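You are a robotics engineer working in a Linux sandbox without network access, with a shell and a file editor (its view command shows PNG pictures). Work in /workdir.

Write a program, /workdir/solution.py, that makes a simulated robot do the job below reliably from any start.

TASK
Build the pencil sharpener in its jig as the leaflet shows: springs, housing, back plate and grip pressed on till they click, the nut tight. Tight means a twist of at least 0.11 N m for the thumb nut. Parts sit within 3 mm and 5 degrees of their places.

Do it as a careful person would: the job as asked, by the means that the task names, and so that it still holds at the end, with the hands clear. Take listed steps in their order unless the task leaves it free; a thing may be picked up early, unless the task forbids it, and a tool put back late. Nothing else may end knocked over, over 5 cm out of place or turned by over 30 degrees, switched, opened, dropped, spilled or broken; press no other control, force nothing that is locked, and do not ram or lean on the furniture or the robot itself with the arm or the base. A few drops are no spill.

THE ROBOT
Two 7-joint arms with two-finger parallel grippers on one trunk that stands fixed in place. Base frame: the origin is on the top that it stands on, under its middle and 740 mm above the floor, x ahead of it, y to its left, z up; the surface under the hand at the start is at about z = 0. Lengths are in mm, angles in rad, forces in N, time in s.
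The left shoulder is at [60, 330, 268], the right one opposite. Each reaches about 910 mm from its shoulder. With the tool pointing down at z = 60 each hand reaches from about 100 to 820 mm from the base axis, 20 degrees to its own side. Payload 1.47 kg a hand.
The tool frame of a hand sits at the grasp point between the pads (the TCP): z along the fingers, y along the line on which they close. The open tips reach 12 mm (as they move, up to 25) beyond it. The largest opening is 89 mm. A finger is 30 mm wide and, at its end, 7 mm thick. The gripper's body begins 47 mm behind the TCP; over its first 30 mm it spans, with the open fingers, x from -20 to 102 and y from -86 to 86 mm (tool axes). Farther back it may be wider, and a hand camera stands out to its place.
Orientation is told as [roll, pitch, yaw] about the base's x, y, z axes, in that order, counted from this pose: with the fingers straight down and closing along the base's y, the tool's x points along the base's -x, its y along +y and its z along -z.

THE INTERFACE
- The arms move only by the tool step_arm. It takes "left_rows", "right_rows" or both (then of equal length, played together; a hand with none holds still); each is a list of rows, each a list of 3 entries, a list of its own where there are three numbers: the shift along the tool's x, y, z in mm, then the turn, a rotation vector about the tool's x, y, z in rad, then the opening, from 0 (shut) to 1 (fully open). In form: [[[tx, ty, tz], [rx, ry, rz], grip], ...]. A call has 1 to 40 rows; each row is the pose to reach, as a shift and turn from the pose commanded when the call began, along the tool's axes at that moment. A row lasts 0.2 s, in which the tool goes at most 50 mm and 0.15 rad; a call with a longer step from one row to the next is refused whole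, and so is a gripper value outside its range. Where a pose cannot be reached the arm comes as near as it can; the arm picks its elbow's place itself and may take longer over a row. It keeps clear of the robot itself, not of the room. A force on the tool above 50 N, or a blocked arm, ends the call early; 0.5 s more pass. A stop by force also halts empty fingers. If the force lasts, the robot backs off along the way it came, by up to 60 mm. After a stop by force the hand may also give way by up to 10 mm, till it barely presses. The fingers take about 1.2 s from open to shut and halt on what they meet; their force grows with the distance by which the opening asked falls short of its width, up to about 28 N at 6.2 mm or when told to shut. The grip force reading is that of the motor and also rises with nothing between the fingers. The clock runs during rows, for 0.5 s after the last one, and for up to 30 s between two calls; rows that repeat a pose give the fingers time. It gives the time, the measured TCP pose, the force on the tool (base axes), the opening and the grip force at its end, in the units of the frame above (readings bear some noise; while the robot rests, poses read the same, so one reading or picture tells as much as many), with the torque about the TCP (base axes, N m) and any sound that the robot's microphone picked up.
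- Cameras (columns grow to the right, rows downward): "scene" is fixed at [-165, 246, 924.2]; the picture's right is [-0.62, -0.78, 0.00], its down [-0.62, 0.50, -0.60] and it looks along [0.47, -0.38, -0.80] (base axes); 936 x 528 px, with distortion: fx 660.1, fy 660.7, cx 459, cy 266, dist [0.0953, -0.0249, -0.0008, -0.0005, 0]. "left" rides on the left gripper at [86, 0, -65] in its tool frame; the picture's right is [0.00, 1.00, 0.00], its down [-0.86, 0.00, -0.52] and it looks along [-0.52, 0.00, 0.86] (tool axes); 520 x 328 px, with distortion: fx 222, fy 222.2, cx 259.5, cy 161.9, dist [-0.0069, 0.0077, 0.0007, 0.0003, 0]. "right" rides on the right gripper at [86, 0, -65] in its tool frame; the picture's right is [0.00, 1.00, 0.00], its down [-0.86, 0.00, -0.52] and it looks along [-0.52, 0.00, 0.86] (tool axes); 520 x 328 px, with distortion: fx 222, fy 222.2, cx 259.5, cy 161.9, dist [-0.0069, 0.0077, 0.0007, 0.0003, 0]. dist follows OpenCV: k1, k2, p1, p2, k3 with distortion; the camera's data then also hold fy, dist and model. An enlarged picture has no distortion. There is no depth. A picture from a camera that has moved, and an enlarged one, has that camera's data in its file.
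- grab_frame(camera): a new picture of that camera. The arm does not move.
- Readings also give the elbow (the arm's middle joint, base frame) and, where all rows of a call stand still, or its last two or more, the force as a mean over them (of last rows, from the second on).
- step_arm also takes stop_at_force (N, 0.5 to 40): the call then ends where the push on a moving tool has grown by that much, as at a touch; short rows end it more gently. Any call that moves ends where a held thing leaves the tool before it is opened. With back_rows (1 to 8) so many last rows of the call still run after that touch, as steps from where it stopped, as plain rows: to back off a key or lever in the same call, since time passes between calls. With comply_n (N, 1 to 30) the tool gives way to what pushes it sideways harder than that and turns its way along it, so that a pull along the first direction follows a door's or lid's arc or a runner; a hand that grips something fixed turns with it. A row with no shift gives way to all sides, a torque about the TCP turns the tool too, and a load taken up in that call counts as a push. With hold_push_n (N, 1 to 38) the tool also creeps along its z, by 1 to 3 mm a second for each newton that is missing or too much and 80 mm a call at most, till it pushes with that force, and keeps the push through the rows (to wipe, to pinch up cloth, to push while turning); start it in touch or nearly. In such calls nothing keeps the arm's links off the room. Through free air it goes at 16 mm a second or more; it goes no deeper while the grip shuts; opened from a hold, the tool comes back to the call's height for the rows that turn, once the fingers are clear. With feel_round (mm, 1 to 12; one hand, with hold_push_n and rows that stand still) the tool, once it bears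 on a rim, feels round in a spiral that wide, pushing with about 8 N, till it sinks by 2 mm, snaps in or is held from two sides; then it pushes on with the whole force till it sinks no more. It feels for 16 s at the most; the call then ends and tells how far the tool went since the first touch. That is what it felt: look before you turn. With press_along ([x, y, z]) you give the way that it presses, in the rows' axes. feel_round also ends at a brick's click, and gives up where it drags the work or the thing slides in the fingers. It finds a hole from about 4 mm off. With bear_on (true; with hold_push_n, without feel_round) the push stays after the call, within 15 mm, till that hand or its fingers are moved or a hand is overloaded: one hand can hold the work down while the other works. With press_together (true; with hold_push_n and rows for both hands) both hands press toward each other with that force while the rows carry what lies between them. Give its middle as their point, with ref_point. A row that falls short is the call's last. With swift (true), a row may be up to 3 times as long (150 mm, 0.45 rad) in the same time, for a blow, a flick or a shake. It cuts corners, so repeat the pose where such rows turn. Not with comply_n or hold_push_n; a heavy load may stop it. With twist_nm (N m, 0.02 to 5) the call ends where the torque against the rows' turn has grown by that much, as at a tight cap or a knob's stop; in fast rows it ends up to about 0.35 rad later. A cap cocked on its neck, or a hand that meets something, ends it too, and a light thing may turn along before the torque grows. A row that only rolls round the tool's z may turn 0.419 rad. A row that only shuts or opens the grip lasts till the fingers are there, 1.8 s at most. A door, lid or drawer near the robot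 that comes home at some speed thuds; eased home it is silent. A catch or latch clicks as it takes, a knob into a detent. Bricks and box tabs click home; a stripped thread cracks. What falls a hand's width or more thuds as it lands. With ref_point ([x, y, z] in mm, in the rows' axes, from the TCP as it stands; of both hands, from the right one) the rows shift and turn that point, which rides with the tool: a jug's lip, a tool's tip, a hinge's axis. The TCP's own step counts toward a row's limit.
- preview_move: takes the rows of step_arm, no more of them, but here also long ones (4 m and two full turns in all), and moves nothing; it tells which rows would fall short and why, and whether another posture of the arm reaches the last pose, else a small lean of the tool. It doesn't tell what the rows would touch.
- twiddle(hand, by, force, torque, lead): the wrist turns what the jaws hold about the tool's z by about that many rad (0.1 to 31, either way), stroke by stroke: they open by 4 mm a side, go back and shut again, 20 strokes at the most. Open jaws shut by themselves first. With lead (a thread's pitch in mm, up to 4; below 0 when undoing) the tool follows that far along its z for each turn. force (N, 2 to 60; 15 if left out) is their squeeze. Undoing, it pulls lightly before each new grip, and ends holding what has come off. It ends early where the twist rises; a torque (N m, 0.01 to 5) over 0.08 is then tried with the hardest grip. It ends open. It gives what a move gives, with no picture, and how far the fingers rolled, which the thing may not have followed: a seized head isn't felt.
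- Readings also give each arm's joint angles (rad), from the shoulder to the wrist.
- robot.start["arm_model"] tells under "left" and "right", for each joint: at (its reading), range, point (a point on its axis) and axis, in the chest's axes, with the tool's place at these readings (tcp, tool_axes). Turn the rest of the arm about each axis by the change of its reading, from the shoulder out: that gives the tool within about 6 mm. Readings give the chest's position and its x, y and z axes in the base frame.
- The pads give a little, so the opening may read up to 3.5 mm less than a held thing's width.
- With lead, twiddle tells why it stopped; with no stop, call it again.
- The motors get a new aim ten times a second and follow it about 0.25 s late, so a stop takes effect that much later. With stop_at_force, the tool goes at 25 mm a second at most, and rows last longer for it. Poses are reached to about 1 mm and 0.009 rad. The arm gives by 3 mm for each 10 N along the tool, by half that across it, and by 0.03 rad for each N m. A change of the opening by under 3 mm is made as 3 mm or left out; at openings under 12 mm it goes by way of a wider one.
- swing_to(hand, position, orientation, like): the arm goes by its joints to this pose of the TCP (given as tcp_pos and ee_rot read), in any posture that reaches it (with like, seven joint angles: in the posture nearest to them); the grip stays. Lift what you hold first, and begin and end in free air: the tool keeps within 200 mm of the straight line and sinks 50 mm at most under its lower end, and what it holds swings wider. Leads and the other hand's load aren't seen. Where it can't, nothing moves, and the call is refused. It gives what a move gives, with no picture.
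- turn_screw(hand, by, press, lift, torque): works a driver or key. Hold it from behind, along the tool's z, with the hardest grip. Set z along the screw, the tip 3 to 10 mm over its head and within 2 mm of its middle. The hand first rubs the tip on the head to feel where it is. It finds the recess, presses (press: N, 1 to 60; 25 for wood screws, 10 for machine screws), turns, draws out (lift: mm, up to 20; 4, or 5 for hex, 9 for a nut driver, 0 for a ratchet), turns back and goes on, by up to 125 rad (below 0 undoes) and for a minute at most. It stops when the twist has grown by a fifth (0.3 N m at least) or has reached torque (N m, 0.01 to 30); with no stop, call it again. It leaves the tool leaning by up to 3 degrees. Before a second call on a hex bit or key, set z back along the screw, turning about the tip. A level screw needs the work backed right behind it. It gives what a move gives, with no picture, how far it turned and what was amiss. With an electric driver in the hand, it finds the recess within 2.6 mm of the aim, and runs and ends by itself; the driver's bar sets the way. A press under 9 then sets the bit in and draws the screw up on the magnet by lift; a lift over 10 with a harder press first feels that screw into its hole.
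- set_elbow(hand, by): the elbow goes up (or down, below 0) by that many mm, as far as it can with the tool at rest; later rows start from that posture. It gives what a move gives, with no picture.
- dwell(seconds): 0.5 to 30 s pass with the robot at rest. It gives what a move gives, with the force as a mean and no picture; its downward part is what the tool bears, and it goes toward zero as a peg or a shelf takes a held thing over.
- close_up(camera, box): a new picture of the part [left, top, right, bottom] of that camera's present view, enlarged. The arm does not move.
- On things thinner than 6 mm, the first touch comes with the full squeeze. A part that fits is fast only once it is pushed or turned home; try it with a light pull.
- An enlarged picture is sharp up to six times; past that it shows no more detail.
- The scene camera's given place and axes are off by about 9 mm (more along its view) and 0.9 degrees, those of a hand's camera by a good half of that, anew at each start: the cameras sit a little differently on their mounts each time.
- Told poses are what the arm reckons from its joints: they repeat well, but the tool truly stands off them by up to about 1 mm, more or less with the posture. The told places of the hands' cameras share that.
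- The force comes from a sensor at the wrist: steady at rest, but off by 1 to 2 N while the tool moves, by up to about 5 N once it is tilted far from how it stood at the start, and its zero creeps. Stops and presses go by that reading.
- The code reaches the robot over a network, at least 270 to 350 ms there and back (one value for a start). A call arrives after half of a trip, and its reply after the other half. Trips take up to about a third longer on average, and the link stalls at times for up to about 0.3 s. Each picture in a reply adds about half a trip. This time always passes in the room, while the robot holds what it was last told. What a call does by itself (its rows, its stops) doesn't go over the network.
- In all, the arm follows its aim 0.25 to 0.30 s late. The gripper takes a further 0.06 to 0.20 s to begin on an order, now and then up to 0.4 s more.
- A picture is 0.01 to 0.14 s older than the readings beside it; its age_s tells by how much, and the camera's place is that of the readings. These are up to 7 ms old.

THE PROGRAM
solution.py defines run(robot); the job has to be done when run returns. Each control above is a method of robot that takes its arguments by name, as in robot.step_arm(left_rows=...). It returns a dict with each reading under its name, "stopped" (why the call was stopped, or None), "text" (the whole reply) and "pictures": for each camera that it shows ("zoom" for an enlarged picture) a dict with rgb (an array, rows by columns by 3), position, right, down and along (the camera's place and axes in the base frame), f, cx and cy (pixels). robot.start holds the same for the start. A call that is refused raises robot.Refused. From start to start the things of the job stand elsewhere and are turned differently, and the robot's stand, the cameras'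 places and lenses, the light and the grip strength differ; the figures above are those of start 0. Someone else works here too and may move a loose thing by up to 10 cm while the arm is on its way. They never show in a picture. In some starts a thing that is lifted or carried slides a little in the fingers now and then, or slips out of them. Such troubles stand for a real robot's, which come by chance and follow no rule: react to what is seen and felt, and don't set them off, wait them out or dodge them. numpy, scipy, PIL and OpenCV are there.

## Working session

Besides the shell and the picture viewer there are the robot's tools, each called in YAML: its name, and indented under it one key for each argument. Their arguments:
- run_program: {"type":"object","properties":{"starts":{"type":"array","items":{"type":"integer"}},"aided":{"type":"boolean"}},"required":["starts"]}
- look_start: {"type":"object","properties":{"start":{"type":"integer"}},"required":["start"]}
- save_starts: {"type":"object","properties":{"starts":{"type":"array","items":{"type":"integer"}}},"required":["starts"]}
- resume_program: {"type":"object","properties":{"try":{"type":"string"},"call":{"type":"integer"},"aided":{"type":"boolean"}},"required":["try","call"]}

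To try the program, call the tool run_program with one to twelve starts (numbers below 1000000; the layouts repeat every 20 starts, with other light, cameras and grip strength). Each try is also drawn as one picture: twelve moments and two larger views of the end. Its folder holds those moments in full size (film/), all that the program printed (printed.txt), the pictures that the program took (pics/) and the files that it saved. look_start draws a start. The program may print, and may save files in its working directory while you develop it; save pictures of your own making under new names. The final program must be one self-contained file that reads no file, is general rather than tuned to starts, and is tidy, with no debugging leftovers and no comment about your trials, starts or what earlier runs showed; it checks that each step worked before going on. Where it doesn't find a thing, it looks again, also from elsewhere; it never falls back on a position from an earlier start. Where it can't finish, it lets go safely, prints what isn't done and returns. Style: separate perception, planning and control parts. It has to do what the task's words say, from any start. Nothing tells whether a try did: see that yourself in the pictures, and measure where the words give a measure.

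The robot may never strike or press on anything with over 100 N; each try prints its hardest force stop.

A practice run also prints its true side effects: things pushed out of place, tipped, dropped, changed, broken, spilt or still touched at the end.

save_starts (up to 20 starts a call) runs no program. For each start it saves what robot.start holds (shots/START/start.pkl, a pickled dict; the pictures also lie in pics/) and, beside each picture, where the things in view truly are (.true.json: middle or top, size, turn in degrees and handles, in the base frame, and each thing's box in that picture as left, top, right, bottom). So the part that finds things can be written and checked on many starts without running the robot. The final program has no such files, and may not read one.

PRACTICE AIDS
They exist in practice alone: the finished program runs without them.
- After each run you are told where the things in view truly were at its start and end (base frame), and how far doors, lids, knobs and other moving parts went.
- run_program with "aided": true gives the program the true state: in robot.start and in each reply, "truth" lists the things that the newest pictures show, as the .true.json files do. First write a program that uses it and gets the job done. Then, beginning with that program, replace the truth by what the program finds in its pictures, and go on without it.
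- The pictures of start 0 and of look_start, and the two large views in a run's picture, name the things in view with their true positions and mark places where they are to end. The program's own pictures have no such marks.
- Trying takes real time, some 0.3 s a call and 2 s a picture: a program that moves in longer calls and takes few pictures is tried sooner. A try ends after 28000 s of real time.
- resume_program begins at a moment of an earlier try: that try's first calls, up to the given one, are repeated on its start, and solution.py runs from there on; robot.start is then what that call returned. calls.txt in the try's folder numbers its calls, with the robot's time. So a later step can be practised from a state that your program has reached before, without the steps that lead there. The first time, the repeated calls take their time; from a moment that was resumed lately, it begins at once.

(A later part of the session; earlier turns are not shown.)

```bash
cd /workdir; wc -l src/*.py; cat src/00_head.py src/40_plan.py
```

```text
   127 src/00_head.py
   236 src/10_shape.py
   348 src/15_parts.py
   164 src/20_view.py
    71 src/30_fit.py
   200 src/35_search.py
    93 src/36_fallen.py
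   211 src/38_world.py
   473 src/40_plan.py
   178 src/50_control.py
   505 src/60_job.py
  2606 total
"""Builds the pencil sharpener in its jig, step by step as the leaflet shows.

Sections: geometry, part models, perception, planning, control, the job.
Lengths are in mm, angles in rad, forces in N.  Poses are 4x4 matrices.
A hand's frame has its origin at the TCP, z towards the wrist and x away from the camera.
The jig's frame has its origin under the spindle, on the table, and x towards the chuck's tabs.
"""
from contextlib import suppress
from copy import copy
from dataclasses import dataclass, field, replace
from functools import cached_property, partial
from itertools import islice, product

import cv2
import numpy as np
from scipy.spatial import ConvexHull, Delaunay, cKDTree
from scipy.spatial.transform import Rotation

# =============================================================================
# Geometry
# =============================================================================

def rigid(rotation=np.eye(3), position=(0, 0, 0)):
    pose = np.eye(4)
    pose[:3, :3], pose[:3, 3] = rotation, position
    return pose


def flat(x=0.0, y=0.0, z=0.0, yaw=0.0):
    """Pose of an upright thing."""
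    c, s = np.cos(yaw), np.sin(yaw)
    return rigid([[c, -s, 0], [s, c, 0], [0, 0, 1]], (x, y, z))


def leaning(lean):
    """A turn about y that tips z towards -x."""
    return from_vector([0, 0, 0, 0, -lean, 0])


def inverse(pose):
    return rigid(pose[:3, :3].T, -pose[:3, :3].T @ pose[:3, 3])


def apply(pose, points):
    return np.asarray(points, float) @ pose[:3, :3].T + pose[:3, 3]


def apply_all(poses, points):
    """One point, or one for each, moved by each of many poses."""
    return (poses[:, :3, :3] @ np.asarray(points)[..., None])[..., 0] + poses[:, :3, 3]


def from_vector(vector):
    """Pose from a shift and a rotation vector, or many poses from as many rows."""
    vector = np.array(vector, float)
    pose = np.zeros((*vector.shape[:-1], 4, 4))
    pose[..., :3, :3], pose[..., :3, 3], pose[..., 3, 3] = Rotation.from_rotvec(vector[..., 3:]).as_matrix(), vector[..., :3], 1
    return pose


def to_vector(pose):
    return np.r_[pose[:3, 3], Rotation.from_matrix(pose[:3, :3]).as_rotvec()]


def shifted(pose, dx=0.0, dy=0.0, dz=0.0):
    return flat(dx, dy, dz) @ pose


def yaw_of(pose):
    return float(np.arctan2(-pose[0, 1], pose[1, 1]))


def upright(pose):
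    return flat(*pose[:3, 3], yaw_of(pose))


def between(a, b, share):
    return a @ from_vector(share * to_vector(inverse(a) @ b))


def steps_along(poses, shift, turn):
    """The poses after the first, with others put between them so that no step is longer than this shift and turn."""
    path = []
    for start, goal in zip(poses, poses[1:]):
        step = to_vector(inverse(start) @ goal)
        n = int(max(1, np.ceil(np.linalg.norm(step[:3]) / shift), np.ceil(np.linalg.norm(step[3:]) / turn)))
        path += [between(start, goal, (i + 1) / n) for i in range(n)]
    return path


def distance(a, b):
    return float(np.linalg.norm(a[:3, 3] - b[:3, 3]))


def distance_across(a, b):
    return float(np.linalg.norm(a[:2, 3] - b[:2, 3]))


def grid(low, high, step):
    x, y = np.meshgrid(np.arange(low[0] + step / 2, high[0], step), np.arange(low[1] + step / 2, high[1], step))
    return np.c_[x.ravel(), y.ravel()]


def at_height(xy, z):
    return np.c_[xy, np.full(len(xy), z)]


def tilt_of(pose):
    return float(np.arccos(np.clip(pose[2, 2], -1, 1)))


def lean_of(pose):
    return float(np.arctan2(-pose[0, 2], pose[2, 2]))


def wrap(angle, period=2 * np.pi):
    return (angle + period / 2) % period - period / 2


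def unit(vectors):
    return vectors / np.maximum(np.linalg.norm(vectors, axis=-1, keepdims=True), 1e-9)


def cross2(a, b):
    return a[..., 0] * b[..., 1] - a[..., 1] * b[..., 0]


# =============================================================================
# Planning
# =============================================================================

def polar(base, hand):
    """A hand pose about an arm's base: radius, azimuth, height, turn (0 with the camera outermost) and lean."""
    dx, dy = hand[:2, 3] - base
    azimuth, heading = np.arctan2(dy, dx), yaw_of(hand)
    return np.array([np.hypot(dx, dy), azimuth, hand[2, 3], wrap(heading - azimuth - np.pi), lean_of(flat(yaw=-heading) @ hand)])


def from_polar(base, radius, azimuth, z, turn=0.0, lean=0.0):
    return flat(*base, 0, azimuth) @ flat(radius, 0, z, np.pi + turn) @ leaning(lean)


def turned(base, pose, turn):
    """An upright hand at that pose's place, with this turn."""
    return from_polar(base, *polar(base, pose)[:3], turn)


def drawn_back(hand, height):
    return hand @ flat(z=height / hand[2, 2])


def over_table(hand, opening):
    """The hand's pose, raised if any of the hand would be under the table's top."""
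    lowest = apply(hand, [(x, 0, box[4]) for box in hand_boxes(opening) for x in box[:2]])[:, 2].min()
    return shifted(hand, dz=max(0.0, TABLE_HEIGHT - lowest))


def finger_tips(hand, opening):
    across = [side * (opening / 2 + thickness) for side in (-1, 1) for thickness in (0, 7)]
    return apply(hand, list(product((-PAD_HALF_WIDTH, PAD_HALF_WIDTH), across, [-finger_reach(opening)])))


class Kinematics:
    """An arm's joints.  The arm is always kept with its elbow straight above the line from its base to its wrist."""

    FREE = [0, 1, 3, 4, 5, 6]
    SHOULDER, ELBOW, WRIST = 1, 3, 5

    def __init__(self, model, chest):
        self.rest, self.limits = np.array(model["at"]), np.array(model["range"])
        self.points, self.axes = np.add(model["point"], chest), unit(np.array(model["axis"]))
        self.hand = rigid(Rotation.from_matrix(np.transpose(model["tool_axes"]) * TOOL_AXES).as_matrix(), np.add(model["tcp"], chest))
        self.base = self.points[0, :2]

    def chain(self, angles):
        """The hand's pose, and each joint's place and axis."""
        pose, points, axes = np.eye(4), [], []
        for point, axis, turn in zip(self.points, self.axes, Rotation.from_rotvec(self.axes * np.c_[angles - self.rest]).as_matrix()):
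            points.append(apply(pose, point))
            axes.append(pose[:3, :3] @ axis)
            pose = pose @ rigid(turn, point - turn @ point)
        return pose @ self.hand, np.array(points), np.array(axes)

    def skeleton(self, angles):
        """Points along the arm from the shoulder to the hand."""
        hand, points, _ = self.chain(angles)
        knots = [*points[[self.SHOULDER, self.ELBOW, self.WRIST]], *apply(hand, [(0, 0, 220), (-60, 0, 80), (0, 0, 30)])]
        return np.vstack([np.linspace(a, b, 8) for a, b in zip(knots, knots[1:])])

    def solve(self, goal, overbend=0.0):
        """The joint angles for a hand pose, or None; the elbow may be taken to bend that much beyond its limit."""
        _, azimuth, _, turn, _ = polar(self.base, goal)
        angles = np.array([azimuth * np.sign(self.axes[0, 2]), 0.0, 0.0, 2.0, 0.0, 1.15, 0.0])
        angles[6] = turn * np.sign(self.chain(angles)[2][6, 2])
        for _ in range(40):
            pose, points, axes = self.chain(angles)
            miss = np.r_[goal[:3, 3] - pose[:3, 3], 300 * to_vector(goal @ inverse(pose))[3:]]
            if np.abs(miss).max() < 0.2:
                angles[[4, 6]] = wrap(angles[[4, 6]])
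                highest = self.limits[:, 1] + overbend * np.eye(7)[self.ELBOW]
                return angles if ((angles > self.limits[:, 0] + 0.02) & (angles < highest - 0.02)).all() else None
            jacobian = np.c_[np.cross(axes, pose[:3, 3] - points), 300 * axes][self.FREE].T
            step = jacobian.T @ np.linalg.solve(jacobian @ jacobian.T + 100 * np.eye(6), miss)
            angles[self.FREE] += step / max(1.0, 3 * np.abs(step).max())
        return None


class Obstacles:
    """Points that a hand has to keep away from, given in clouds with a margin each."""

    def __init__(self, clouds):
        self.points = np.vstack([points for points, _ in clouds])
        self.margins = np.concatenate([np.full(len(points), margin) for points, margin in clouds])

    def room(self, boxes, hands, enough=10.0):
        """The least distance beyond the margins from a hand at any of these poses; its boxes are taller than any thing.

        A hand that leans far is tried higher up as well, as it might pass under the points.
        """
        boxes = np.array(boxes)
        low, high = boxes[:, [0, 2, 4]], boxes[:, [1, 3, 4]] + (0, 0, 150)
        least = enough
        for hand in (shifted(hand, dz=dz) for hand in hands for dz in range(0, 1 if tilt_of(hand) < 0.7 else 61, 15)):
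            local = apply(inverse(hand), self.points)
            near = np.maximum(low.min(0) - local, local - high.max(0)).max(1) < self.margins + least
            if near.any():
                outside = np.maximum(low - local[near, None], local[near, None] - high).clip(0)
                gaps = np.linalg.norm(outside, axis=2).min(1)
                least = min(least, float((gaps - self.margins[near] - (gaps == 0)).min()))
            if least < 0:
                break
        return least

    def spare(self, skeleton, radius=55.0):
        """Whether an arm's links between the elbow and the hand keep clear of all but its own shoulder."""
        tall = (self.points[:, 2] > 200) & (np.linalg.norm(self.points[:, :2] - skeleton[0, :2], axis=1) > 100)
        links = skeleton[8:24]
        return bool((np.linalg.norm(links[:, None] - self.points[tall], axis=2) - self.margins[tall] > radius).all())


class Way:
    """From where a hand is to a goal: straight moves up to a height, stops round the arm's base, straight moves down.

    To get past the trunk, the hand may go round in a lane: tucked in or stretched out, at a given radius from the base.
    """

    def __init__(self, arm, goal, height, lane, allowed):
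        self.base, self.height, self.lane, self.allowed, self.slow = arm.base, height, lane, allowed, False
        self.rise, self.descent = self.ramp(arm.aim), self.ramp(goal)[::-1]
        first, last = polar(self.base, self.rise[-1]), polar(self.base, self.descent[0])
        self.places = np.linspace(first, last, 2 + int(abs(last[1] - first[1]) / 1.2))
        if lane:
            self.places = np.array([first, *((lane, *place[1:]) for place in self.places), last])
        self.stops = [from_polar(self.base, *place) for place in self.places]

    def ramp(self, hand):
        """From a pose up to where the arm can swing; very near its base or far from it, the hand backs out the way it points."""
        radius, azimuth, z, turn, lean = polar(self.base, hand)
        height = max(z, self.height)
        lifted = shifted(hand, dz=min(height - z, 120)) if 260 < radius < 670 else drawn_back(hand, min(height - z, 40 if radius < 670 else 20))
        radius, turn = np.clip(polar(self.base, lifted)[0], 260, 700 - 0.4 * height), np.clip(turn, -2.95, 2.95)
        top = from_polar(self.base, radius, azimuth, height, turn, lean if 0 < lean < 0.65 else 0.0)
        return [lifted if self.allowed(lifted) else hand, top]

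    def slowed(self, bulge, turn):
        """The same way by close stops for straight moves, bulging to one side; the hand swings to this turn for them, and back."""
        places = np.vstack([self.places[0], *(np.linspace(a, b, 6)[1:] for a, b in zip(self.places, self.places[1:]))])
        side = unit((self.stops[-1] - self.stops[0])[[1, 0], 3] * (1, -1))
        stops = [turned(self.base, shifted(from_polar(self.base, *place), *bulge * np.sin(angle) * side), turn) @ leaning(place[4])
                 for place, angle in zip(places, np.linspace(0, np.pi, len(places)))]
        way = copy(self)
        way.stops, way.slow = [self.stops[0], *stops, self.stops[-1]], True
        return way

    def risk(self, things, load):
        """Grows with the height, with the length, and most with the stretch on which the part hangs over other things."""
        points = np.array([(stop @ load.held)[:2, 3] for stop in steps_along(self.stops[1:-1], 10, 9)])
        over = things.query(points)[0] < min(load.pick.part.shape.radius, 40) + 12
        return self.height + np.linalg.norm(np.diff(points, axis=0), axis=1) @ (over[1:] + 0.15)


@dataclass
class Pick:
    """A way to take a part; turn is that between the part as it lies and its look-alike that the grasp refers to."""
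    arm: object
    part: Part
    grasp: Grasp
    turn: float
    to_fit: bool
    cost: float

    def hand(self, pose):
        return pose @ flat(yaw=self.turn) @ self.grasp.hand

    def hover(self, pose, top):
        """The hand drawn back from its grasp, with the tips well over that height."""
        hand = self.hand(pose)
        return drawn_back(hand, top + 25 - finger_tips(hand, self.grasp.width)[:, 2].min())


@dataclass
class Load:
    """A part in a hand: how it was taken, its pose in the hand's frame then and now, and how often it was tried in its seat.

    doubt is how much lower it may hang if the camera has lost track of it.  bumped tells that it met something over the table.
    """
    pick: Pick
    taken: np.ndarray
    held: np.ndarray
    tries: int = 0
    doubt: float = 0.0
    bumped: bool = False

    @property
    def ready(self):
        """Whether the part is held as it has to be to be fitted.  The spindle can't stand on the table, and is fitted as it is held."""
        if self.pick.part is SPINDLE:
            return tilt_of(SPINDLE.stance(self.held)) < 0.3
        slide = self.held @ self.pick.grasp.hand
        spot = inverse(self.pick.grasp.hand) @ flat(self.pick.grasp.x, self.pick.grasp.y, self.pick.grasp.tip)
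        askew = self.doubt or tilt_of(slide) > 0.1 or distance(slide @ spot, spot) > 3.5
        return self.pick.to_fit and self.tries < 2 and not askew

    @property
    def pose(self):
        return self.pick.arm.pose @ self.held

    @property
    def box(self):
        corners = apply(self.held, self.pick.part.shape.corners)
        (x0, y0, z0), (x1, y1, _) = corners.min(0), corners.max(0)
        return x0, x1, y0, y1, z0 - self.doubt

    def hand_for(self, pose):
        """The hand's pose that brings the part there; the hand stays upright unless the part has tipped in it."""
        return pose @ inverse(self.held if tilt_of(self.held) > 0.03 else upright(self.held))


def awkwardness(part, grasp):
    """The cost of a grasp on a standing part.  The more the pads' edge slants, the higher up it crosses the part's middle."""
    missed = (PAD_HALF_WIDTH - grasp.aside) * np.tan(grasp.lean)
    return (0.7 * (grasp.width < 10) + 3 * grasp.lean + (grasp.gape - 12) / 150
            + max(0.0, missed - 1.5) / 2 + 2 * max(0.0, grasp.tip + missed + 2.5 - part.shape.height))


def rescues(part, pose):
    """Grasps for a part that has fallen over; the more upright and gently it can be set down, the less they cost."""
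< truncated lines 361-384 >
... reach farther round the robot's base.
    SLANTS = ([(lean, aside, 12) for lean, aside in ((0, 0), (0.15, 8), (0.3, 12), (0.45, 13), (0.6, 14), (0.3, 7), (0.36, 4), (0.4, 1))]
              + [(0.5, aside, gape) for aside in (12, 10.5, 9, 8, 7, 6, 4.5, 3, 1, -1) for gape in (45, 90)]
              + [(0.3, 2, 90), (0.25, -2, 90)])
    MOST_TURN, OVERBEND = 2.85, 0.135

    def __init__(self, world, builder, helper):
        self.world, self.builder, self.helper = world, builder, helper
        self.refused, self.bumps, self.parking, self.parked = [], [], {}, {}
        for arm in (builder, helper):
            self.choose_parking(arm)

    def choose_parking(self, arm):
        """Finds a pose high up and inside the work area for an arm to wait in."""
        for azimuth in (0, 0.4, -0.4, 0.8, -0.8):
            self.parking[arm] = from_polar(arm.base, 260, azimuth, 600)
            self.parked[arm] = arm.joints.skeleton(arm.joints.solve(self.parking[arm]))
            if self.world.holds(self.parked[arm]):
                return

    def obstacles(self, arm, margin=0.0, without=()):
        """The things on the table, the robot's stand, and the other arm where it is parked."""
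        clouds = [(apply(pose, shape.tops), margin) for shape, pose in self.world.bodies(*without)]
        clouds += [(apply(pose, shape.tops), 0.0) for shape, pose in self.world.stand]
        return Obstacles(clouds + [(self.parked[self.helper if arm is self.builder else self.builder], 60.0)])

    def has_room(self, arm, angles, obstacles):
        """Whether the elbow and the hand stay inside the work area, and the links clear of the obstacles."""
        skeleton = arm.joints.skeleton(angles)
        return self.world.holds(skeleton) and obstacles.spare(skeleton)

    def keeps_off_walls(self, arm, hand):
        angles = arm.joints.solve(hand, self.OVERBEND)
        return angles is None or self.world.holds(arm.joints.skeleton(angles))

    def can_stand(self, arm, hand, overbend=0.0):
        angles = arm.joints.solve(hand, overbend)
        return angles is not None and self.has_room(arm, angles, self.obstacles(arm, without=self.world.poses))

    def reaches(self, arm, hand, opening=30.0):
        """Near its base an arm gets a little farther in than its usual posture allows; the finger tips are kept off the bases."""
        if any(np.linalg.norm(finger_tips(hand, opening) - (*each.base, 58), axis=1).min() < 82 for each in self.parked):
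            return False
        if any(arm is who and distance(hand, pose) < 12 and np.trace(hand @ inverse(pose)) > 3.995 for who, pose in self.refused):
            return False
        return abs(polar(arm.base, hand)[3]) < self.MOST_TURN and self.can_stand(arm, hand, self.OVERBEND)

    def can_shut(self, hand, width):
        """Whether the finger tips, which come forward as they shut, stay off the arms' feet: squares that bulge in front."""
        tips = np.vstack([finger_tips(hand, width)[:, :2] - each.base for each in self.parked])
        return np.abs(tips).max(1).min() > 51 and np.linalg.norm(tips - (16, 0), axis=1).min() > 55

    def route(self, arm, goal, boxes, ready, load):
        """A clear way to a pose, or None.  An empty hand takes the lowest one; a part is carried low and over bare table.

        The hand fills the boxes up to the last stop, and the ready ones from there on.
        """
        obstacles, lowest = self.obstacles(arm, 12.0), min(box[4] for box in boxes + ready)
        levels = (60, 100, 150, 220, 290)[0 if load else 1:] if LEAFLET in self.world.poses else (290,)
        ways = [Way(arm, goal, level - lowest, lane, partial(self.keeps_off_walls, arm)) for lane in (0, 185, 235, 400) for level in levels]
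        if load:
            things = cKDTree(obstacles.points[:, :2])
            slow = [way.slowed(bulge, turn) for way in ways for turn in way.places[[-1, 0], 3]
                    for bulge in ([0] if way.lane else (0, 40, -40, 80, -80, 120, -120))]
            ways = sorted(slow, key=lambda way: (way.lane > 0, way.risk(things, load))) + ways
        cramped = []
        for way in ways:
            descent = way.descent[:1] + steps_along(way.descent, 30, 0.3)
            if obstacles.room(ready, descent) > 0 and self.can_swing(arm, way.stops, boxes, obstacles):
                if obstacles.room(boxes, steps_along(way.rise, 30, 0.3)) > 0:
                    return way
                cramped.append(way)
        return max(cramped, key=lambda way: way.height, default=None)

    def can_swing(self, arm, stops, boxes, obstacles):
        """Whether the arm keeps clear as it goes by its joints from one of these poses to the next."""
        if obstacles.room(boxes, stops) <= 0:
            return False
        postures = [arm.joints.solve(stop) for stop in stops]
        if any(angles is None for angles in postures):
            return False
        passed = [angles for a, b in zip(postures, postures[1:]) for angles in np.linspace(a, b, 3 + int(np.abs(b - a).max() / 0.12))[1:]]
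        return (obstacles.room(boxes, (arm.joints.chain(angles)[0] for angles in passed)) > 0
                and all(self.has_room(arm, angles, obstacles) for angles in passed[::-2]))

    def options(self, part, pose, to_fit):
        """All ways to take a part: by the builder as it has to be held to be fitted, or else by either arm in any way."""
        arms = [self.builder] if part is SPINDLE else [self.builder, self.helper]
        turns = np.arange(part.turns) * 2 * np.pi / part.turns
        if part.turns == ROUND:
            turns += polar(self.builder.base, pose)[1] - yaw_of(pose)
        if tilt_of(pose) > 0.6:
            turns, holds = [0.0], [] if to_fit else [(arm, grasp, cost) for grasp, cost in rescues(part, pose) for arm in arms]
        elif to_fit or part is SPINDLE:
            seat = self.world.frame @ part.seat
            usable = [grasp for grasp in part.grasps if self.reaches(self.builder, seat @ grasp.hand)]
            holds = [(self.builder, grasp, 0.8 * rank) for rank, grasp in enumerate(usable[:1] if part.turns > 1 else usable)]
        else:
            own = [*part.handles, *part.grasps] if part.turns == 1 else part.handles or part.grasps[:1]
            grasps = [replace(grasp, lean=lean, aside=aside, gape=gape) for grasp in own for lean, aside, gape in self.SLANTS]
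            holds = [(arm, grasp, awkwardness(part, grasp)) for arm in arms for grasp in grasps]
        picks = [Pick(arm, part, grasp, turn, to_fit, cost) for arm, grasp, cost in holds for turn in turns]
        for pick in picks:
            hand = pick.hand(pose)
            pick.cost += 0.25 * abs(polar(pick.arm.base, hand)[3]) + 3 * (pick.arm is self.helper)
            pick.cost += sum(0.8 for arm, refused in self.refused if arm is pick.arm and distance(refused, hand) < 70)
            pick.cost += sum(1.5 for bump in self.bumps if distance(bump, hand) < 25 and abs(bump[:3, 1] @ hand[:3, 1]) > 0.98)
        return sorted(picks, key=lambda pick: pick.cost)

    def best_pick(self, part, pose, to_fit):
        """The cheapest way to take a part at that pose, a tight one costing more; None if there is none."""
        obstacles = {arm: self.obstacles(arm, without=[part]) for arm in (self.builder, self.helper)}
        itself = Obstacles([(apply(pose, points), 0.0) for points in (part.shape.tops, part.shape.corners)])
        best = None
        for pick in self.options(part, pose, to_fit):
            if best and pick.cost > best.cost:
                break
            boxes, hands = hand_boxes(pick.grasp.opening), [pick.hand(pose), pick.hover(pose, part.shape.heights(pose).max())]
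            room = obstacles[pick.arm].room(boxes, hands)
            pick.cost += 0.3 * max(0.0, 8 - room)
            if (room > 2 and (not best or pick.cost < best.cost) and itself.room(boxes, hands[:1]) > 1
                    and distance(over_table(hands[0], pick.grasp.width), hands[0]) < 0.5
                    and self.can_shut(hands[0], pick.grasp.width) and self.reaches(pick.arm, hands[0], pick.grasp.opening)
                    and self.keeps_off_walls(pick.arm, hands[1])):
                best = pick
        return best

    def pick(self, part):
        pose = self.world.poses[part]
        return self.best_pick(part, pose, True) or self.best_pick(part, pose, False)

    def ahead(self, part):
        """The planner for the time when this part's turn has come."""
        later = copy(self)
        later.world = self.world.foreseen(part)
        return later

    def hemmed_in(self, part):
        """Whether a part that stands by the builder's base is much easier to take now than with more built next to it."""
        if self.world.holder(part) is BLOCK or distance_across(self.world.poses.get(part, self.world.frame), flat(*self.builder.base)) > 150:
            return False
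        now, later = self.pick(part), self.ahead(part).pick(part)
        return now is not None and (later is None or later.cost > now.cost + 1)

    def first_to_take(self, part):
        """The part itself, or one to be moved first: one that will be hemmed in, or one that leaves no room for the fingers."""
        world, later = self.world, STEPS[STEPS.index(part) + 1:]
        first = next(filter(self.hemmed_in, later), None)
        if first or self.pick(part):
            return first or part
        for other in later:
            if other in world.poses and distance_across(world.poses[other], world.poses[part]) < other.shape.radius + 100:
                without = copy(self)
                without.world = copy(world)
                without.world.poses = {thing: pose for thing, pose in world.poses.items() if thing is not other}
                if world.holder(other) is other and without.pick(part) and self.pick(other):
                    return other
        return part

    def spots(self, load):
        """Hand poses at which to set the held part down so that the builder can take it well; near and roomy ones first."""
        arm, part, table = load.pick.arm, load.pick.part, self.world.table
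        obstacles = self.obstacles(arm)
        taken = cKDTree(np.vstack([obstacles.points[obstacles.points[:, 2] < 130, :2], *(bump[:2, 3] for bump in self.bumps)]))
        cells = grid(table.min(0), table.max(0), 20)
        radii = np.linalg.norm(cells - self.builder.base, axis=1)
        apart = np.min([np.linalg.norm(cells - pose[:2, 3], axis=1) for _, pose in self.world.stand], axis=0)
        room = taken.query(cells)[0]
        usable = (Delaunay(table).find_simplex(cells) >= 0) & (radii > 235) & (radii < 640) & (apart > 170) & (room > 25)
        costs = np.linalg.norm(cells - arm.aim[:2, 3], axis=1) - 6 * room.clip(0, 25 + part.shape.radius)
        stance, later = flat(yaw=yaw_of(arm.aim)) @ part.stance(load.held), self.ahead(part)
        middle = apply(stance, part.shape.corners).mean(0)[:2]
        for dearest, count in ((0.65, 60), (3.0, 300)):
            for cell, eighth in product(cells[usable][np.argsort(costs[usable])[:count]], (0, 1, -1, 2, -2, 3, -3, 4)):
                pose = flat(*cell, 0, eighth * np.pi / 4) @ flat(*-middle) @ stance
                hand = over_table(load.hand_for(pose), load.pick.grasp.width)
                if (taken.query(apply(pose, part.shape.tops)[:, :2])[0].min() > 15
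                        and obstacles.room(hand_boxes(load.pick.grasp.width + 12), [hand]) > 6 and self.reaches(arm, hand)):
                    again = later.best_pick(part, pose, tilt_of(pose) < 0.6)
                    if again and again.cost < dearest:
                        yield hand

    def viewpoints(self, cells, wanted):
        """Poses from which the builder's camera sees most of the wanted cells of the table, best first."""
        arm, options = self.builder, []
        focal, centre, _ = arm.lens
        bodies = self.world.stand + self.world.bodies(LEAFLET, *STEPS)
        for radius, azimuth in ((r, a) for r in (290, 400, 520) for a in np.arange(-2.4, 2.5, 0.4)):
            for turn in (-2.4, -1.2, 0.0, 1.2, 2.4):
                hand = from_polar(arm.base, radius, azimuth, Arm.LOOKOUT_HEIGHT, turn)
                if (apply(inverse(self.world.frame), hand[:3, 3]) < (*World.AREA[1] + 50, np.inf)).all():
                    camera = hand @ arm.mount
                    local = apply(inverse(camera), cells)
                    pixels = centre + focal * local[:, :2] / np.maximum(local[:, 2:], 1.0)
                    seen = ((pixels > (15, 15)) & (pixels < (505, 225))).all(1) & (np.linalg.norm(local, axis=1) < 640)
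                    seen[seen] = ~hidden(cells[seen], camera[:3, 3], bodies)
                    options.append((hand, seen))
        return [hand for hand, seen in sorted(options, key=lambda option: -wanted[option[1]].sum())]

    def open_places(self, arm):
        """Poses with much room round them, for a hand that finds no way on from where it is."""
        azimuth, turn = polar(arm.base, self.parking[arm])[1], np.clip(polar(arm.base, arm.aim)[3], -2.8, 2.8)
        return [from_polar(arm.base, radius, azimuth, z, turn) for z in (220, 330) for radius in (300, 400)]

    def views_round(self, arm, place):
        """For each of three sides, the poses from which an arm's camera can look at a place, near ones first."""
        radius, azimuth = polar(arm.base, place)[:2]
        return [[from_polar(arm.base, max(radius, 240), azimuth + aside, z, turn) for z in (190, 250) for aside in (0, -0.25, 0.25)]
                for turn in (0.0, -1.9, 1.9)]

    def calibration_views(self, arm):
        """Poses round the jig that show it from all sides."""
        above = self.world.frame @ flat(-21, 0, max(160, self.world.top + 50), np.pi)
        return [above @ flat(0, side) for side in (-130, 130)] + [turned(arm.base, above, turn) for turn in (-2.3, -0.75, 0.8, 2.35)]

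    def crank_stop(self):
        """The helper's way to where its shut fingers lie in the crank's path, and the turn and angle of a stroke clear of it."""
        frame, helper = self.world.frame, self.helper
        for azimuth, lift in product((1.48, 1.1, 1.85, 0.7), (60, 0, 120)):
            stop = frame @ flat(yaw=azimuth) @ flat(39, 0, 100) @ leaning(-1.2) @ flat(z=finger_reach(0), yaw=-np.pi / 2)
            way = [shifted(stop @ flat(z=90), dz=lift), stop @ flat(z=90), stop]
            obstacles = self.obstacles(helper, 5.0, [JIG, *self.world.fitted])
            if (all(self.can_stand(helper, pose) for pose in way)
                    and self.can_swing(helper, [helper.aim, way[0]], hand_boxes(0), obstacles)):
                towards = wrap(yaw_of(frame) + azimuth - polar(self.builder.base, frame)[1])
                first, last = max((towards - 1.1, -2.8), (2.8, towards + 1.1), key=lambda span: span[0] - span[1])
                return way, first, min(2.2, first - last)
        return None
```

```bash
cd /workdir; cat src/50_control.py
```

```text
# =============================================================================
# Control
# =============================================================================

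class Setback(Exception):
    """Something went wrong in a step, which is then begun again."""


class Unreachable(Setback):
    """The arm can't get to a pose."""


class Stuck(Exception):
    """A step can't be done."""


class Arm:
    """One arm with its gripper and camera.  It keeps count of the pose last commanded, as rows start from that."""

    ROW_SHIFT, CARRYING_SHIFT, ROW_TURN, ROWS = 45.0, 24.0, 0.14, 40
    LOOKOUT_HEIGHT = 330.0

    def __init__(self, robot, side):
        self.robot, self.side = robot, side
        self.reading = robot.start
        self.joints = Kinematics(robot.start["arm_model"][side], robot.start["chest position"])
        self.base = self.joints.base
        self.aim, self.grip = self.pose, 1.0
        picture = robot.start["pictures"][side]
        self.told_mount = inverse(self.pose) @ rigid(camera_axes(picture), picture["position"])
        self.mount, self.calibrated = self.told_mount, False
        self.lens = picture["f"], np.array([picture["cx"], picture["cy"]]), np.array(picture["rgb"].shape[1::-1])
        self.load_width = None
        self.sounds = []

    def read(self, name):
        return np.array(self.reading[f"{self.side}_{name}"], float)

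    @property
    def pose(self):
        return rigid(Rotation.from_euler("xyz", self.read("ee_rot")).as_matrix(), self.read("tcp_pos"))

    @property
    def opening(self):
        return float(self.read("grip_width"))

    def call(self, control, **arguments):
        """Orders a move; returns why it was stopped, or None."""
        try:
            self.reading = getattr(self.robot, control)(**arguments)
        except self.robot.Refused as refusal:
            raise Unreachable(f"the {self.side} arm refused a move: {refusal}") from refusal
        if self.reading.get("heard"):
            self.sounds.append(self.reading["heard"])
        return self.reading["stopped"]

    def check_load(self):
        if self.load_width is not None and self.opening < self.load_width - min(3.5, self.load_width / 2):
            self.load_width = None
            raise Setback("the part slipped out of the fingers")

    def rows(self, poses):
        steps = [to_vector(inverse(self.aim) @ pose) for pose in poses]
        return {f"{self.side}_rows": [[(TOOL_AXES * s[:3]).tolist(), (TOOL_AXES * s[3:]).tolist(), self.grip] for s in steps]}

    def can_follow(self, poses):
        """Whether the joints, and the robot's own body, let the hand pass through these poses."""
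        path = steps_along([self.aim, *poses], self.ROW_SHIFT, self.ROW_TURN)[:self.ROWS]
        return "every row is in reach" in self.robot.preview_move(**self.rows(path))["text"]

    def follow(self, poses, stride=ROW_SHIFT, **options):
        """Moves through the poses in straight lines; returns why the move ended early, or None."""
        path = steps_along([self.aim, *poses], stride, self.ROW_TURN)
        for first in range(0, len(path), self.ROWS):
            part = path[first:first + self.ROWS]
            stopped = self.call("step_arm", **self.rows(part), **options)
            if not stopped and distance(self.pose, part[-1]) > 15:
                stopped = "the arm fell short"
            self.aim = nearest_on([self.aim, *part], self.pose) if stopped else part[-1]
            self.check_load()
            if stopped:
                return stopped
        return None

    def go(self, poses, **options):
        """A move that has to get through."""
        stopped = self.follow(poses, **options)
        if stopped:
            raise (Unreachable if "blocked" in stopped else Setback)(f"a move of the {self.side} arm ended early: {stopped}")

    def swing(self, goal):
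        """Goes by the joints, into the posture with the elbow straight above the line from the base to the hand."""
        like = self.joints.solve(goal)
        stopped = self.call("swing_to", hand=self.side, position=goal[:3, 3].tolist(), like=None if like is None else like.tolist(),
                            orientation=Rotation.from_matrix(goal[:3, :3]).as_euler("xyz").tolist())
        self.aim = self.pose if stopped else goal
        self.check_load()
        if stopped:
            raise (Unreachable if "blocked" in stopped else Setback)(f"a swing of the {self.side} arm ended early: {stopped}")

    def arrive(self, goal, wiggle=0.025):
        """Comes to the pose from a little above and aside in yaw, since very small steps are not made."""
        for _ in range(3):
            stopped = self.follow([goal @ flat(0, 0, 3.5, wiggle), goal], stop_at_force=6)
            miss = to_vector(inverse(goal) @ self.pose)
            if stopped or (np.hypot(*miss[:2]) < 0.3 and np.abs(miss[3:]).max() < 0.006):
                break
            self.aim = self.pose

    def open_to(self, width):
        self.grip, self.load_width = float(np.clip(width / FULL_OPENING, 0, 1)), None
        self.call("step_arm", **self.rows([self.aim]))

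    def press(self, most=30.0, step=3.0):
        """Pushes straight down till there is a click, and eases off; tells whether it clicked.

        The arm bends outwards as it pushes, so the aim leans inwards to match.
        """
        start, rest, heard = self.pose, self.read("ft_force"), len(self.sounds)
        outward = unit(start[:2, 3] - self.base)
        for _ in range(9):
            force = self.read("ft_force") - rest
            if "snap" in self.sounds[heard:] or force[2] > most:
                break
            drift = self.pose[:2, 3] - start[:2, 3] - 0.15 * force[:2]
            self.follow([shifted(self.aim, *(-0.25 * step * outward - 0.7 * drift), -step)] * 2)
        self.follow([shifted(start, dz=self.pose[2, 3] - start[2, 3] - 0.5)])
        return "snap" in self.sounds[heard:]

    def roll(self, angle, **options):
        """Shuts the fingers, turns about the hand's axis, anticlockwise as seen from above, and opens them again."""
        opening, turns = self.opening, np.r_[np.zeros(7), np.linspace(0, angle, 2 + int(abs(angle) / 0.405))[1:]]
        stopped = self.call("step_arm", **{f"{self.side}_rows": [[[0, 0, 0], [0, 0, -turn], 0.0] for turn in turns.tolist()]}, **options)
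        self.aim = self.pose
        self.open_to(opening)
        return stopped

    def twiddle(self, angle, lead, torque):
        stopped = self.call("twiddle", hand=self.side, by=angle, lead=lead, torque=torque)
        self.aim, self.grip = self.pose, self.opening / FULL_OPENING
        return stopped

    def picture(self, box):
        picture = self.robot.close_up(camera=self.side, box=[float(v) for v in box])["pictures"]["zoom"]
        hand = rigid(camera_axes(picture) @ self.told_mount[:3, :3].T, self.read("tcp_pos"))
        return View(picture, hand, self.mount, self.opening)

    def picture_of(self, points, margin=4.0):
        """The largest picture that holds these points."""
        focal, centre, size = self.lens
        local = apply(inverse(self.pose @ self.mount), points)
        pixels = (centre + focal * local[:, :2] / np.maximum(local[:, 2:], 1.0)).clip(0, size)
        low, high = pixels.min(0) - margin, pixels.max(0) + margin
        span = size * np.clip(((high - low) / size).max(), 1 / 6, 1)
        corner = ((low + high - span) / 2).clip(0, size - span)
        return self.picture([*corner, *(corner + span)])

    def whole_picture(self):
        return self.picture([0, 0, *self.lens[2]])

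    def panorama(self):
        """Enlarged pictures of all that lies above the fingers in the camera's view."""
        return [self.picture([left, top, left + 200, top + 126]) for top in (0, 114) for left in (0, 160, 320)]


def camera_axes(picture):
    return Rotation.from_matrix(np.c_[picture["right"], picture["down"], picture["along"]]).as_matrix()


def nearest_on(path, pose):
    """The pose on the path that lies nearest to the given one."""
    options = []
    for a, b in zip(path, path[1:]):
        run = b[:3, 3] - a[:3, 3]
        options.append(between(a, b, np.clip((pose[:3, 3] - a[:3, 3]) @ run / (run @ run + 1e-9), 0, 1)))
    return min(options, key=lambda option: np.linalg.norm(to_vector(inverse(option) @ pose) * [1, 1, 1, 30, 30, 30]))
```

```bash
cd /workdir; sed -n 1,260p src/60_job.py
```

```text
# =============================================================================
# The job
# =============================================================================

class Job:
    """The right arm builds.  The left one fetches what the right can't take, and stops the crank while the nut is tightened."""

    TRIES = 10
    CLEAR_HEIGHT = 95.0
    THREAD_PITCH, NUT_TORQUE = 0.8, 0.16
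    PROBES = [(0, 0)] + [(r * np.cos(a), r * np.sin(a)) for r, first in ((0.7, 0), (0.8, 0.8), (1.5, 0.4))
                         for a in first + np.array([0, 2, 1, 3]) * np.pi / 2]

    def __init__(self, robot):
        self.builder, self.helper = Arm(robot, "right"), Arm(robot, "left")
        self.world = World([self.builder.base, self.helper.base])
        self.planner = Planner(self.world, self.builder, self.helper)
        self.arm, self.load = self.helper, None
        self.todo = [("find the jig", self.find_jig), ("find the parts", self.find_parts)]
        for part in STEPS:
            self.todo.append((f"fit the {part.name}", partial(self.add, part)))
            if part is SPINDLE:
                self.todo.append(("turn the spindle to its place", self.set_spindle))
            if part is NUT:
                self.todo += [("run the nut down", self.run_nut_down), ("tighten the nut", self.tighten_nut)]
            if part in (NUT, GRIP):
                self.todo.append(("turn the crank to its place", self.set_crank))
        self.todo.append(("take the hands away", self.withdraw))

    def run(self):
        while self.todo:
            self.persist(*self.todo[0])
            self.todo.pop(0)

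    def persist(self, name, step):
        last = None
        for _ in range(self.TRIES):
            try:
                if last:
                    self.back_off()
                if isinstance(last, Unreachable):
                    with suppress(Unreachable):
                        self.travel_to_any(self.arm, self.planner.open_places(self.arm))
                return step()
            except Setback as setback:
                print(f"Setback in '{name}': {setback}.")
                last = setback
        raise Stuck(f"can't {name}")

    # ----- Getting about -----

    def use(self, arm):
        """Hands the work area over to an arm."""
        if arm is not self.arm:
            self.travel(self.arm, self.planner.parking[self.arm], 0)
            self.arm = arm

    def travel(self, arm, goal, opening=None, beyond=()):
        """Takes a hand to a pose, feeling its way wherever it is low; it has to be able to go on to the poses beyond."""
        opening = arm.opening if opening is None else opening
        boxes, ready = (hand_boxes(width) + ([self.load.box] if self.load else []) for width in (arm.opening, opening))
        way = self.planner.route(arm, goal, boxes, ready, self.load)
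        if way is None:
            raise Unreachable(f"the {arm.side} arm has no clear way")
        stride = Arm.CARRYING_SHIFT if self.load else Arm.ROW_SHIFT
        arm.go(way.rise, stride=stride)
        if way.slow:
            arm.swing(way.stops[1])
            arm.go(way.stops[2:-1], stride=stride)
        for stop in way.stops[-1 if way.slow else 1:]:
            arm.swing(stop)
        if not self.load and abs(opening - arm.opening) > 2:
            arm.open_to(opening)
        if distance(arm.aim, goal) > 1 or beyond:
            if not arm.can_follow([*way.descent, goal, *beyond]):
                raise Unreachable(f"the {arm.side} arm can't reach the place")
            path = steps_along([*way.descent, goal], 20, 0.1)
            free = [pose for pose in path if pose[2, 3] + min(box[4] for box in ready) > self.CLEAR_HEIGHT]
            if free:
                arm.go(free[1::2] + free[-1:], stride=stride)
            if len(free) < len(path):
                arm.go(path[len(free):], stop_at_force=7)

    def travel_to_any(self, arm, goals, opening=None):
        """Goes to the first of these poses that the arm can get to, and returns it."""
        for goal in islice((goal for goal in goals if self.planner.reaches(arm, goal)), 25):
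            self.planner.refused.append((arm, goal))
            with suppress(Unreachable):
                self.travel(arm, goal, opening)
                return self.planner.refused.pop()[1]
        raise Unreachable(f"the {arm.side} arm can't get to any of the places")

    def back_off(self):
        """After a setback, lifts the hand clear of the work and notes whether it has lost its part."""
        arm, load = self.arm, self.load
        if load and arm.load_width is None:
            self.world.last_seen[load.pick.part], self.load = load.pose, None
        if JIG in self.world.poses and distance_across(arm.aim, self.world.frame) < 110:
            lowest = self.load.box[4] if self.load else -finger_reach(arm.opening)
            arm.go([shifted(arm.aim, dz=max(0.0, self.world.top + 15 - arm.aim[2, 3] - lowest))], stop_at_force=12)

    def withdraw(self):
        self.travel(self.arm, turned(self.arm.base, self.world.frame @ flat(z=Arm.LOOKOUT_HEIGHT), 0))

    # ----- Finding things -----

    def lookouts(self, near, reach, stations):
        """Looks over the table, first within reach of a place; yields the pictures from each station."""
        cells = self.world.cells()
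        wanted = np.exp(-np.linalg.norm(cells[:, :2] - near[:2, 3], axis=1) / reach)
        self.use(self.builder)
        for _ in range(stations):
            self.travel_to_any(self.builder, self.planner.viewpoints(cells, wanted), 0)
            views = self.builder.panorama()
            yield views
            for view in views:
                wanted[view.sample(view.free_of(self.world.stand), cells) > 0.5] *= 0.05

    def survey(self, things, near, stations=9):
        """Looks over the table, first near a place, till the things are found."""
        world, views = self.world, []
        for fresh in self.lookouts(near, 400 if len(things) > 1 else 150, stations):
            views = views[-12:] * self.builder.calibrated + fresh
            world.review(fresh)
            for thing in world.loose() if JIG in world.poses else [JIG]:
                if thing not in world.poses and (fit := world.seek(thing, views)).score > thing.sure:
                    world.put(thing, fit.pose)
            if all(thing in world.poses for thing in things):
                return

    def look_round(self, place):
        """Pictures of a place from three sides."""
        views = []
        for goals in self.planner.views_round(self.arm, place):
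            with suppress(Unreachable):
                self.travel_to_any(self.arm, goals, 0)
                views += [self.arm.picture([130, top, 390, top + 164]) for top in (0, 76)]
        return views

    def recover(self, part):
        """Looks closely for a part that may have fallen: where it was lost, then wherever it seems to show from afar."""
        world, middle = self.world, flat(*part.shape.middle)
        places = [world.last_seen[part] @ middle]
        best = world.seek_fallen(part, self.look_round(places[0]), places[0])
        lookouts = self.lookouts(places[0], 150, 7)
        while best.score < part.sure_fallen and (views := next(lookouts, None)):
            hint = world.seek_fallen(part, views)
            place = hint.pose @ middle
            if hint.score > 0.5 * part.sure_fallen and all(distance_across(place, other) > 40 for other in places):
                places.append(place)
                best = best_of([best, world.seek_fallen(part, self.look_round(place) or views, place)])
        if best.score > 0.65 * part.sure_fallen:
            world.put(part, best.pose)

    def find(self, thing):
        if thing in self.world.touched:
            self.recover(thing)
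        else:
            self.survey([thing], self.world.last_seen.get(thing, self.world.frame))
        if thing not in self.world.poses:
            raise Stuck(f"the {thing.name} is nowhere to be seen")

    def find_jig(self):
        world, arm = self.world, self.builder
        world.forget(JIG)
        self.find(JIG)
        self.planner.choose_parking(arm)
        self.travel(arm, world.frame @ flat(-20, 0, Arm.LOOKOUT_HEIGHT), 0)
        view = arm.whole_picture()
        leaflet = find_leaflet(view, world.frame)
        if leaflet.score > LEAFLET.sure:
            world.put(LEAFLET, leaflet.pose)
        self.calibrate(arm)
        if LEAFLET in world.poses:
            view.pose = view.hand @ arm.mount
            world.put(LEAFLET, find_leaflet(view, world.frame).pose)

    def calibrate(self, arm):
        """Measures how an arm's camera sits, from pictures of the jig."""
        world, views = self.world, []
        for goal in self.planner.calibration_views(arm):
            with suppress(Unreachable):
                self.travel_to_any(arm, [goal], FULL_OPENING)
                views.append(self.picture_of(JIG, 12))
        if len(views) < 3:
            raise Setback("the jig can't be seen from enough sides")
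        fit, mount = calibrate(views, world.shape(JIG), world.frame, world.around(world.frame, *world.members(JIG)), arm.mount)
        if fit.score < (0.47 if arm is self.builder else 0.35):
            raise Setback("the pictures of the jig don't agree")
        arm.mount, arm.calibrated = mount, True
        if arm is self.builder:
            world.put(JIG, upright(fit.pose))

    def find_parts(self):
        self.survey(self.world.loose(), self.world.frame, 6)

    def picture_of(self, thing, margin=4.0):
        return self.arm.picture_of(apply(self.world.poses[thing], self.world.shape(thing).corners), margin)

    # ----- Taking and setting down -----

    def add(self, part):
        """Brings a part into its seat.  One that isn't held as it has to be is set down in a good place and taken again."""
        for _ in range(12):
            if part in self.world.fitted:
                return self.inspect(part)
            if not self.load:
                if part not in self.world.poses:
                    self.find(self.world.holder(part))
                self.take(self.planner.first_to_take(part))
            elif self.load.pick.part is part and self.load.ready:
                self.fit()
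            else:
                self.set_down()
        raise Setback(f"the {part.name} can't be brought to hand")

    def take(self, part):
        """Takes a part.  An awkward grasp is chosen anew once the part has been measured from near by."""
        world, holder = self.world, self.world.holder(part)
        try:
            for _ in range(2):
                pick = self.approach(part)
                for thing in dict.fromkeys([holder, part]):
                    if not world.locate(thing, [self.picture_of(thing, 12)], 3 if thing is holder else 1):
                        raise Setback(f"the {thing.name} isn't where it was")
                if awkwardness(part, pick.grasp) < 2:
                    break
            self.grasp(pick)
        except Setback:
            world.forget(world.holder(part))
            raise

    def approach(self, part):
        """Brings a hand above a part, ready to take it; returns how."""
        world = self.world
        for _ in range(18):
            pick, pose = self.planner.pick(part), world.poses[part]
            if pick is None:
                break
            self.use(pick.arm)
            if not pick.arm.calibrated:
                self.calibrate(pick.arm)
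            top = max(thing.shape.heights(world.poses[thing]).max() for thing in world.members(world.holder(part)))
            try:
                self.travel(pick.arm, pick.hover(pose, top), pick.grasp.opening, [pick.hand(pose)])
                return pick
            except Unreachable:
                self.planner.refused.append((pick.arm, pick.hand(pose)))
        self.planner.refused.clear()
        raise Unreachable(f"there is no way to take the {part.name}")

    def grasp(self, pick):
        """From above a part: goes down round it, makes sure that it is still there, shuts the fingers and lifts it."""
        world, arm, part = self.world, pick.arm, pick.part
        hand = pick.hand(world.poses[part])
        world.touched.add(part)
        if arm.follow([drawn_back(hand, arm.aim[2, 3] - hand[2, 3]), hand], stop_at_force=6) and distance(arm.pose, hand) > 1.5:
            self.planner.bumps.append(hand)
            raise Setback(f"the fingers met something beside the {part.name}")
        if not world.locate(part, [self.picture_of(part)], 1) or distance(pick.hand(world.poses[part]), hand) > 3.5:
```

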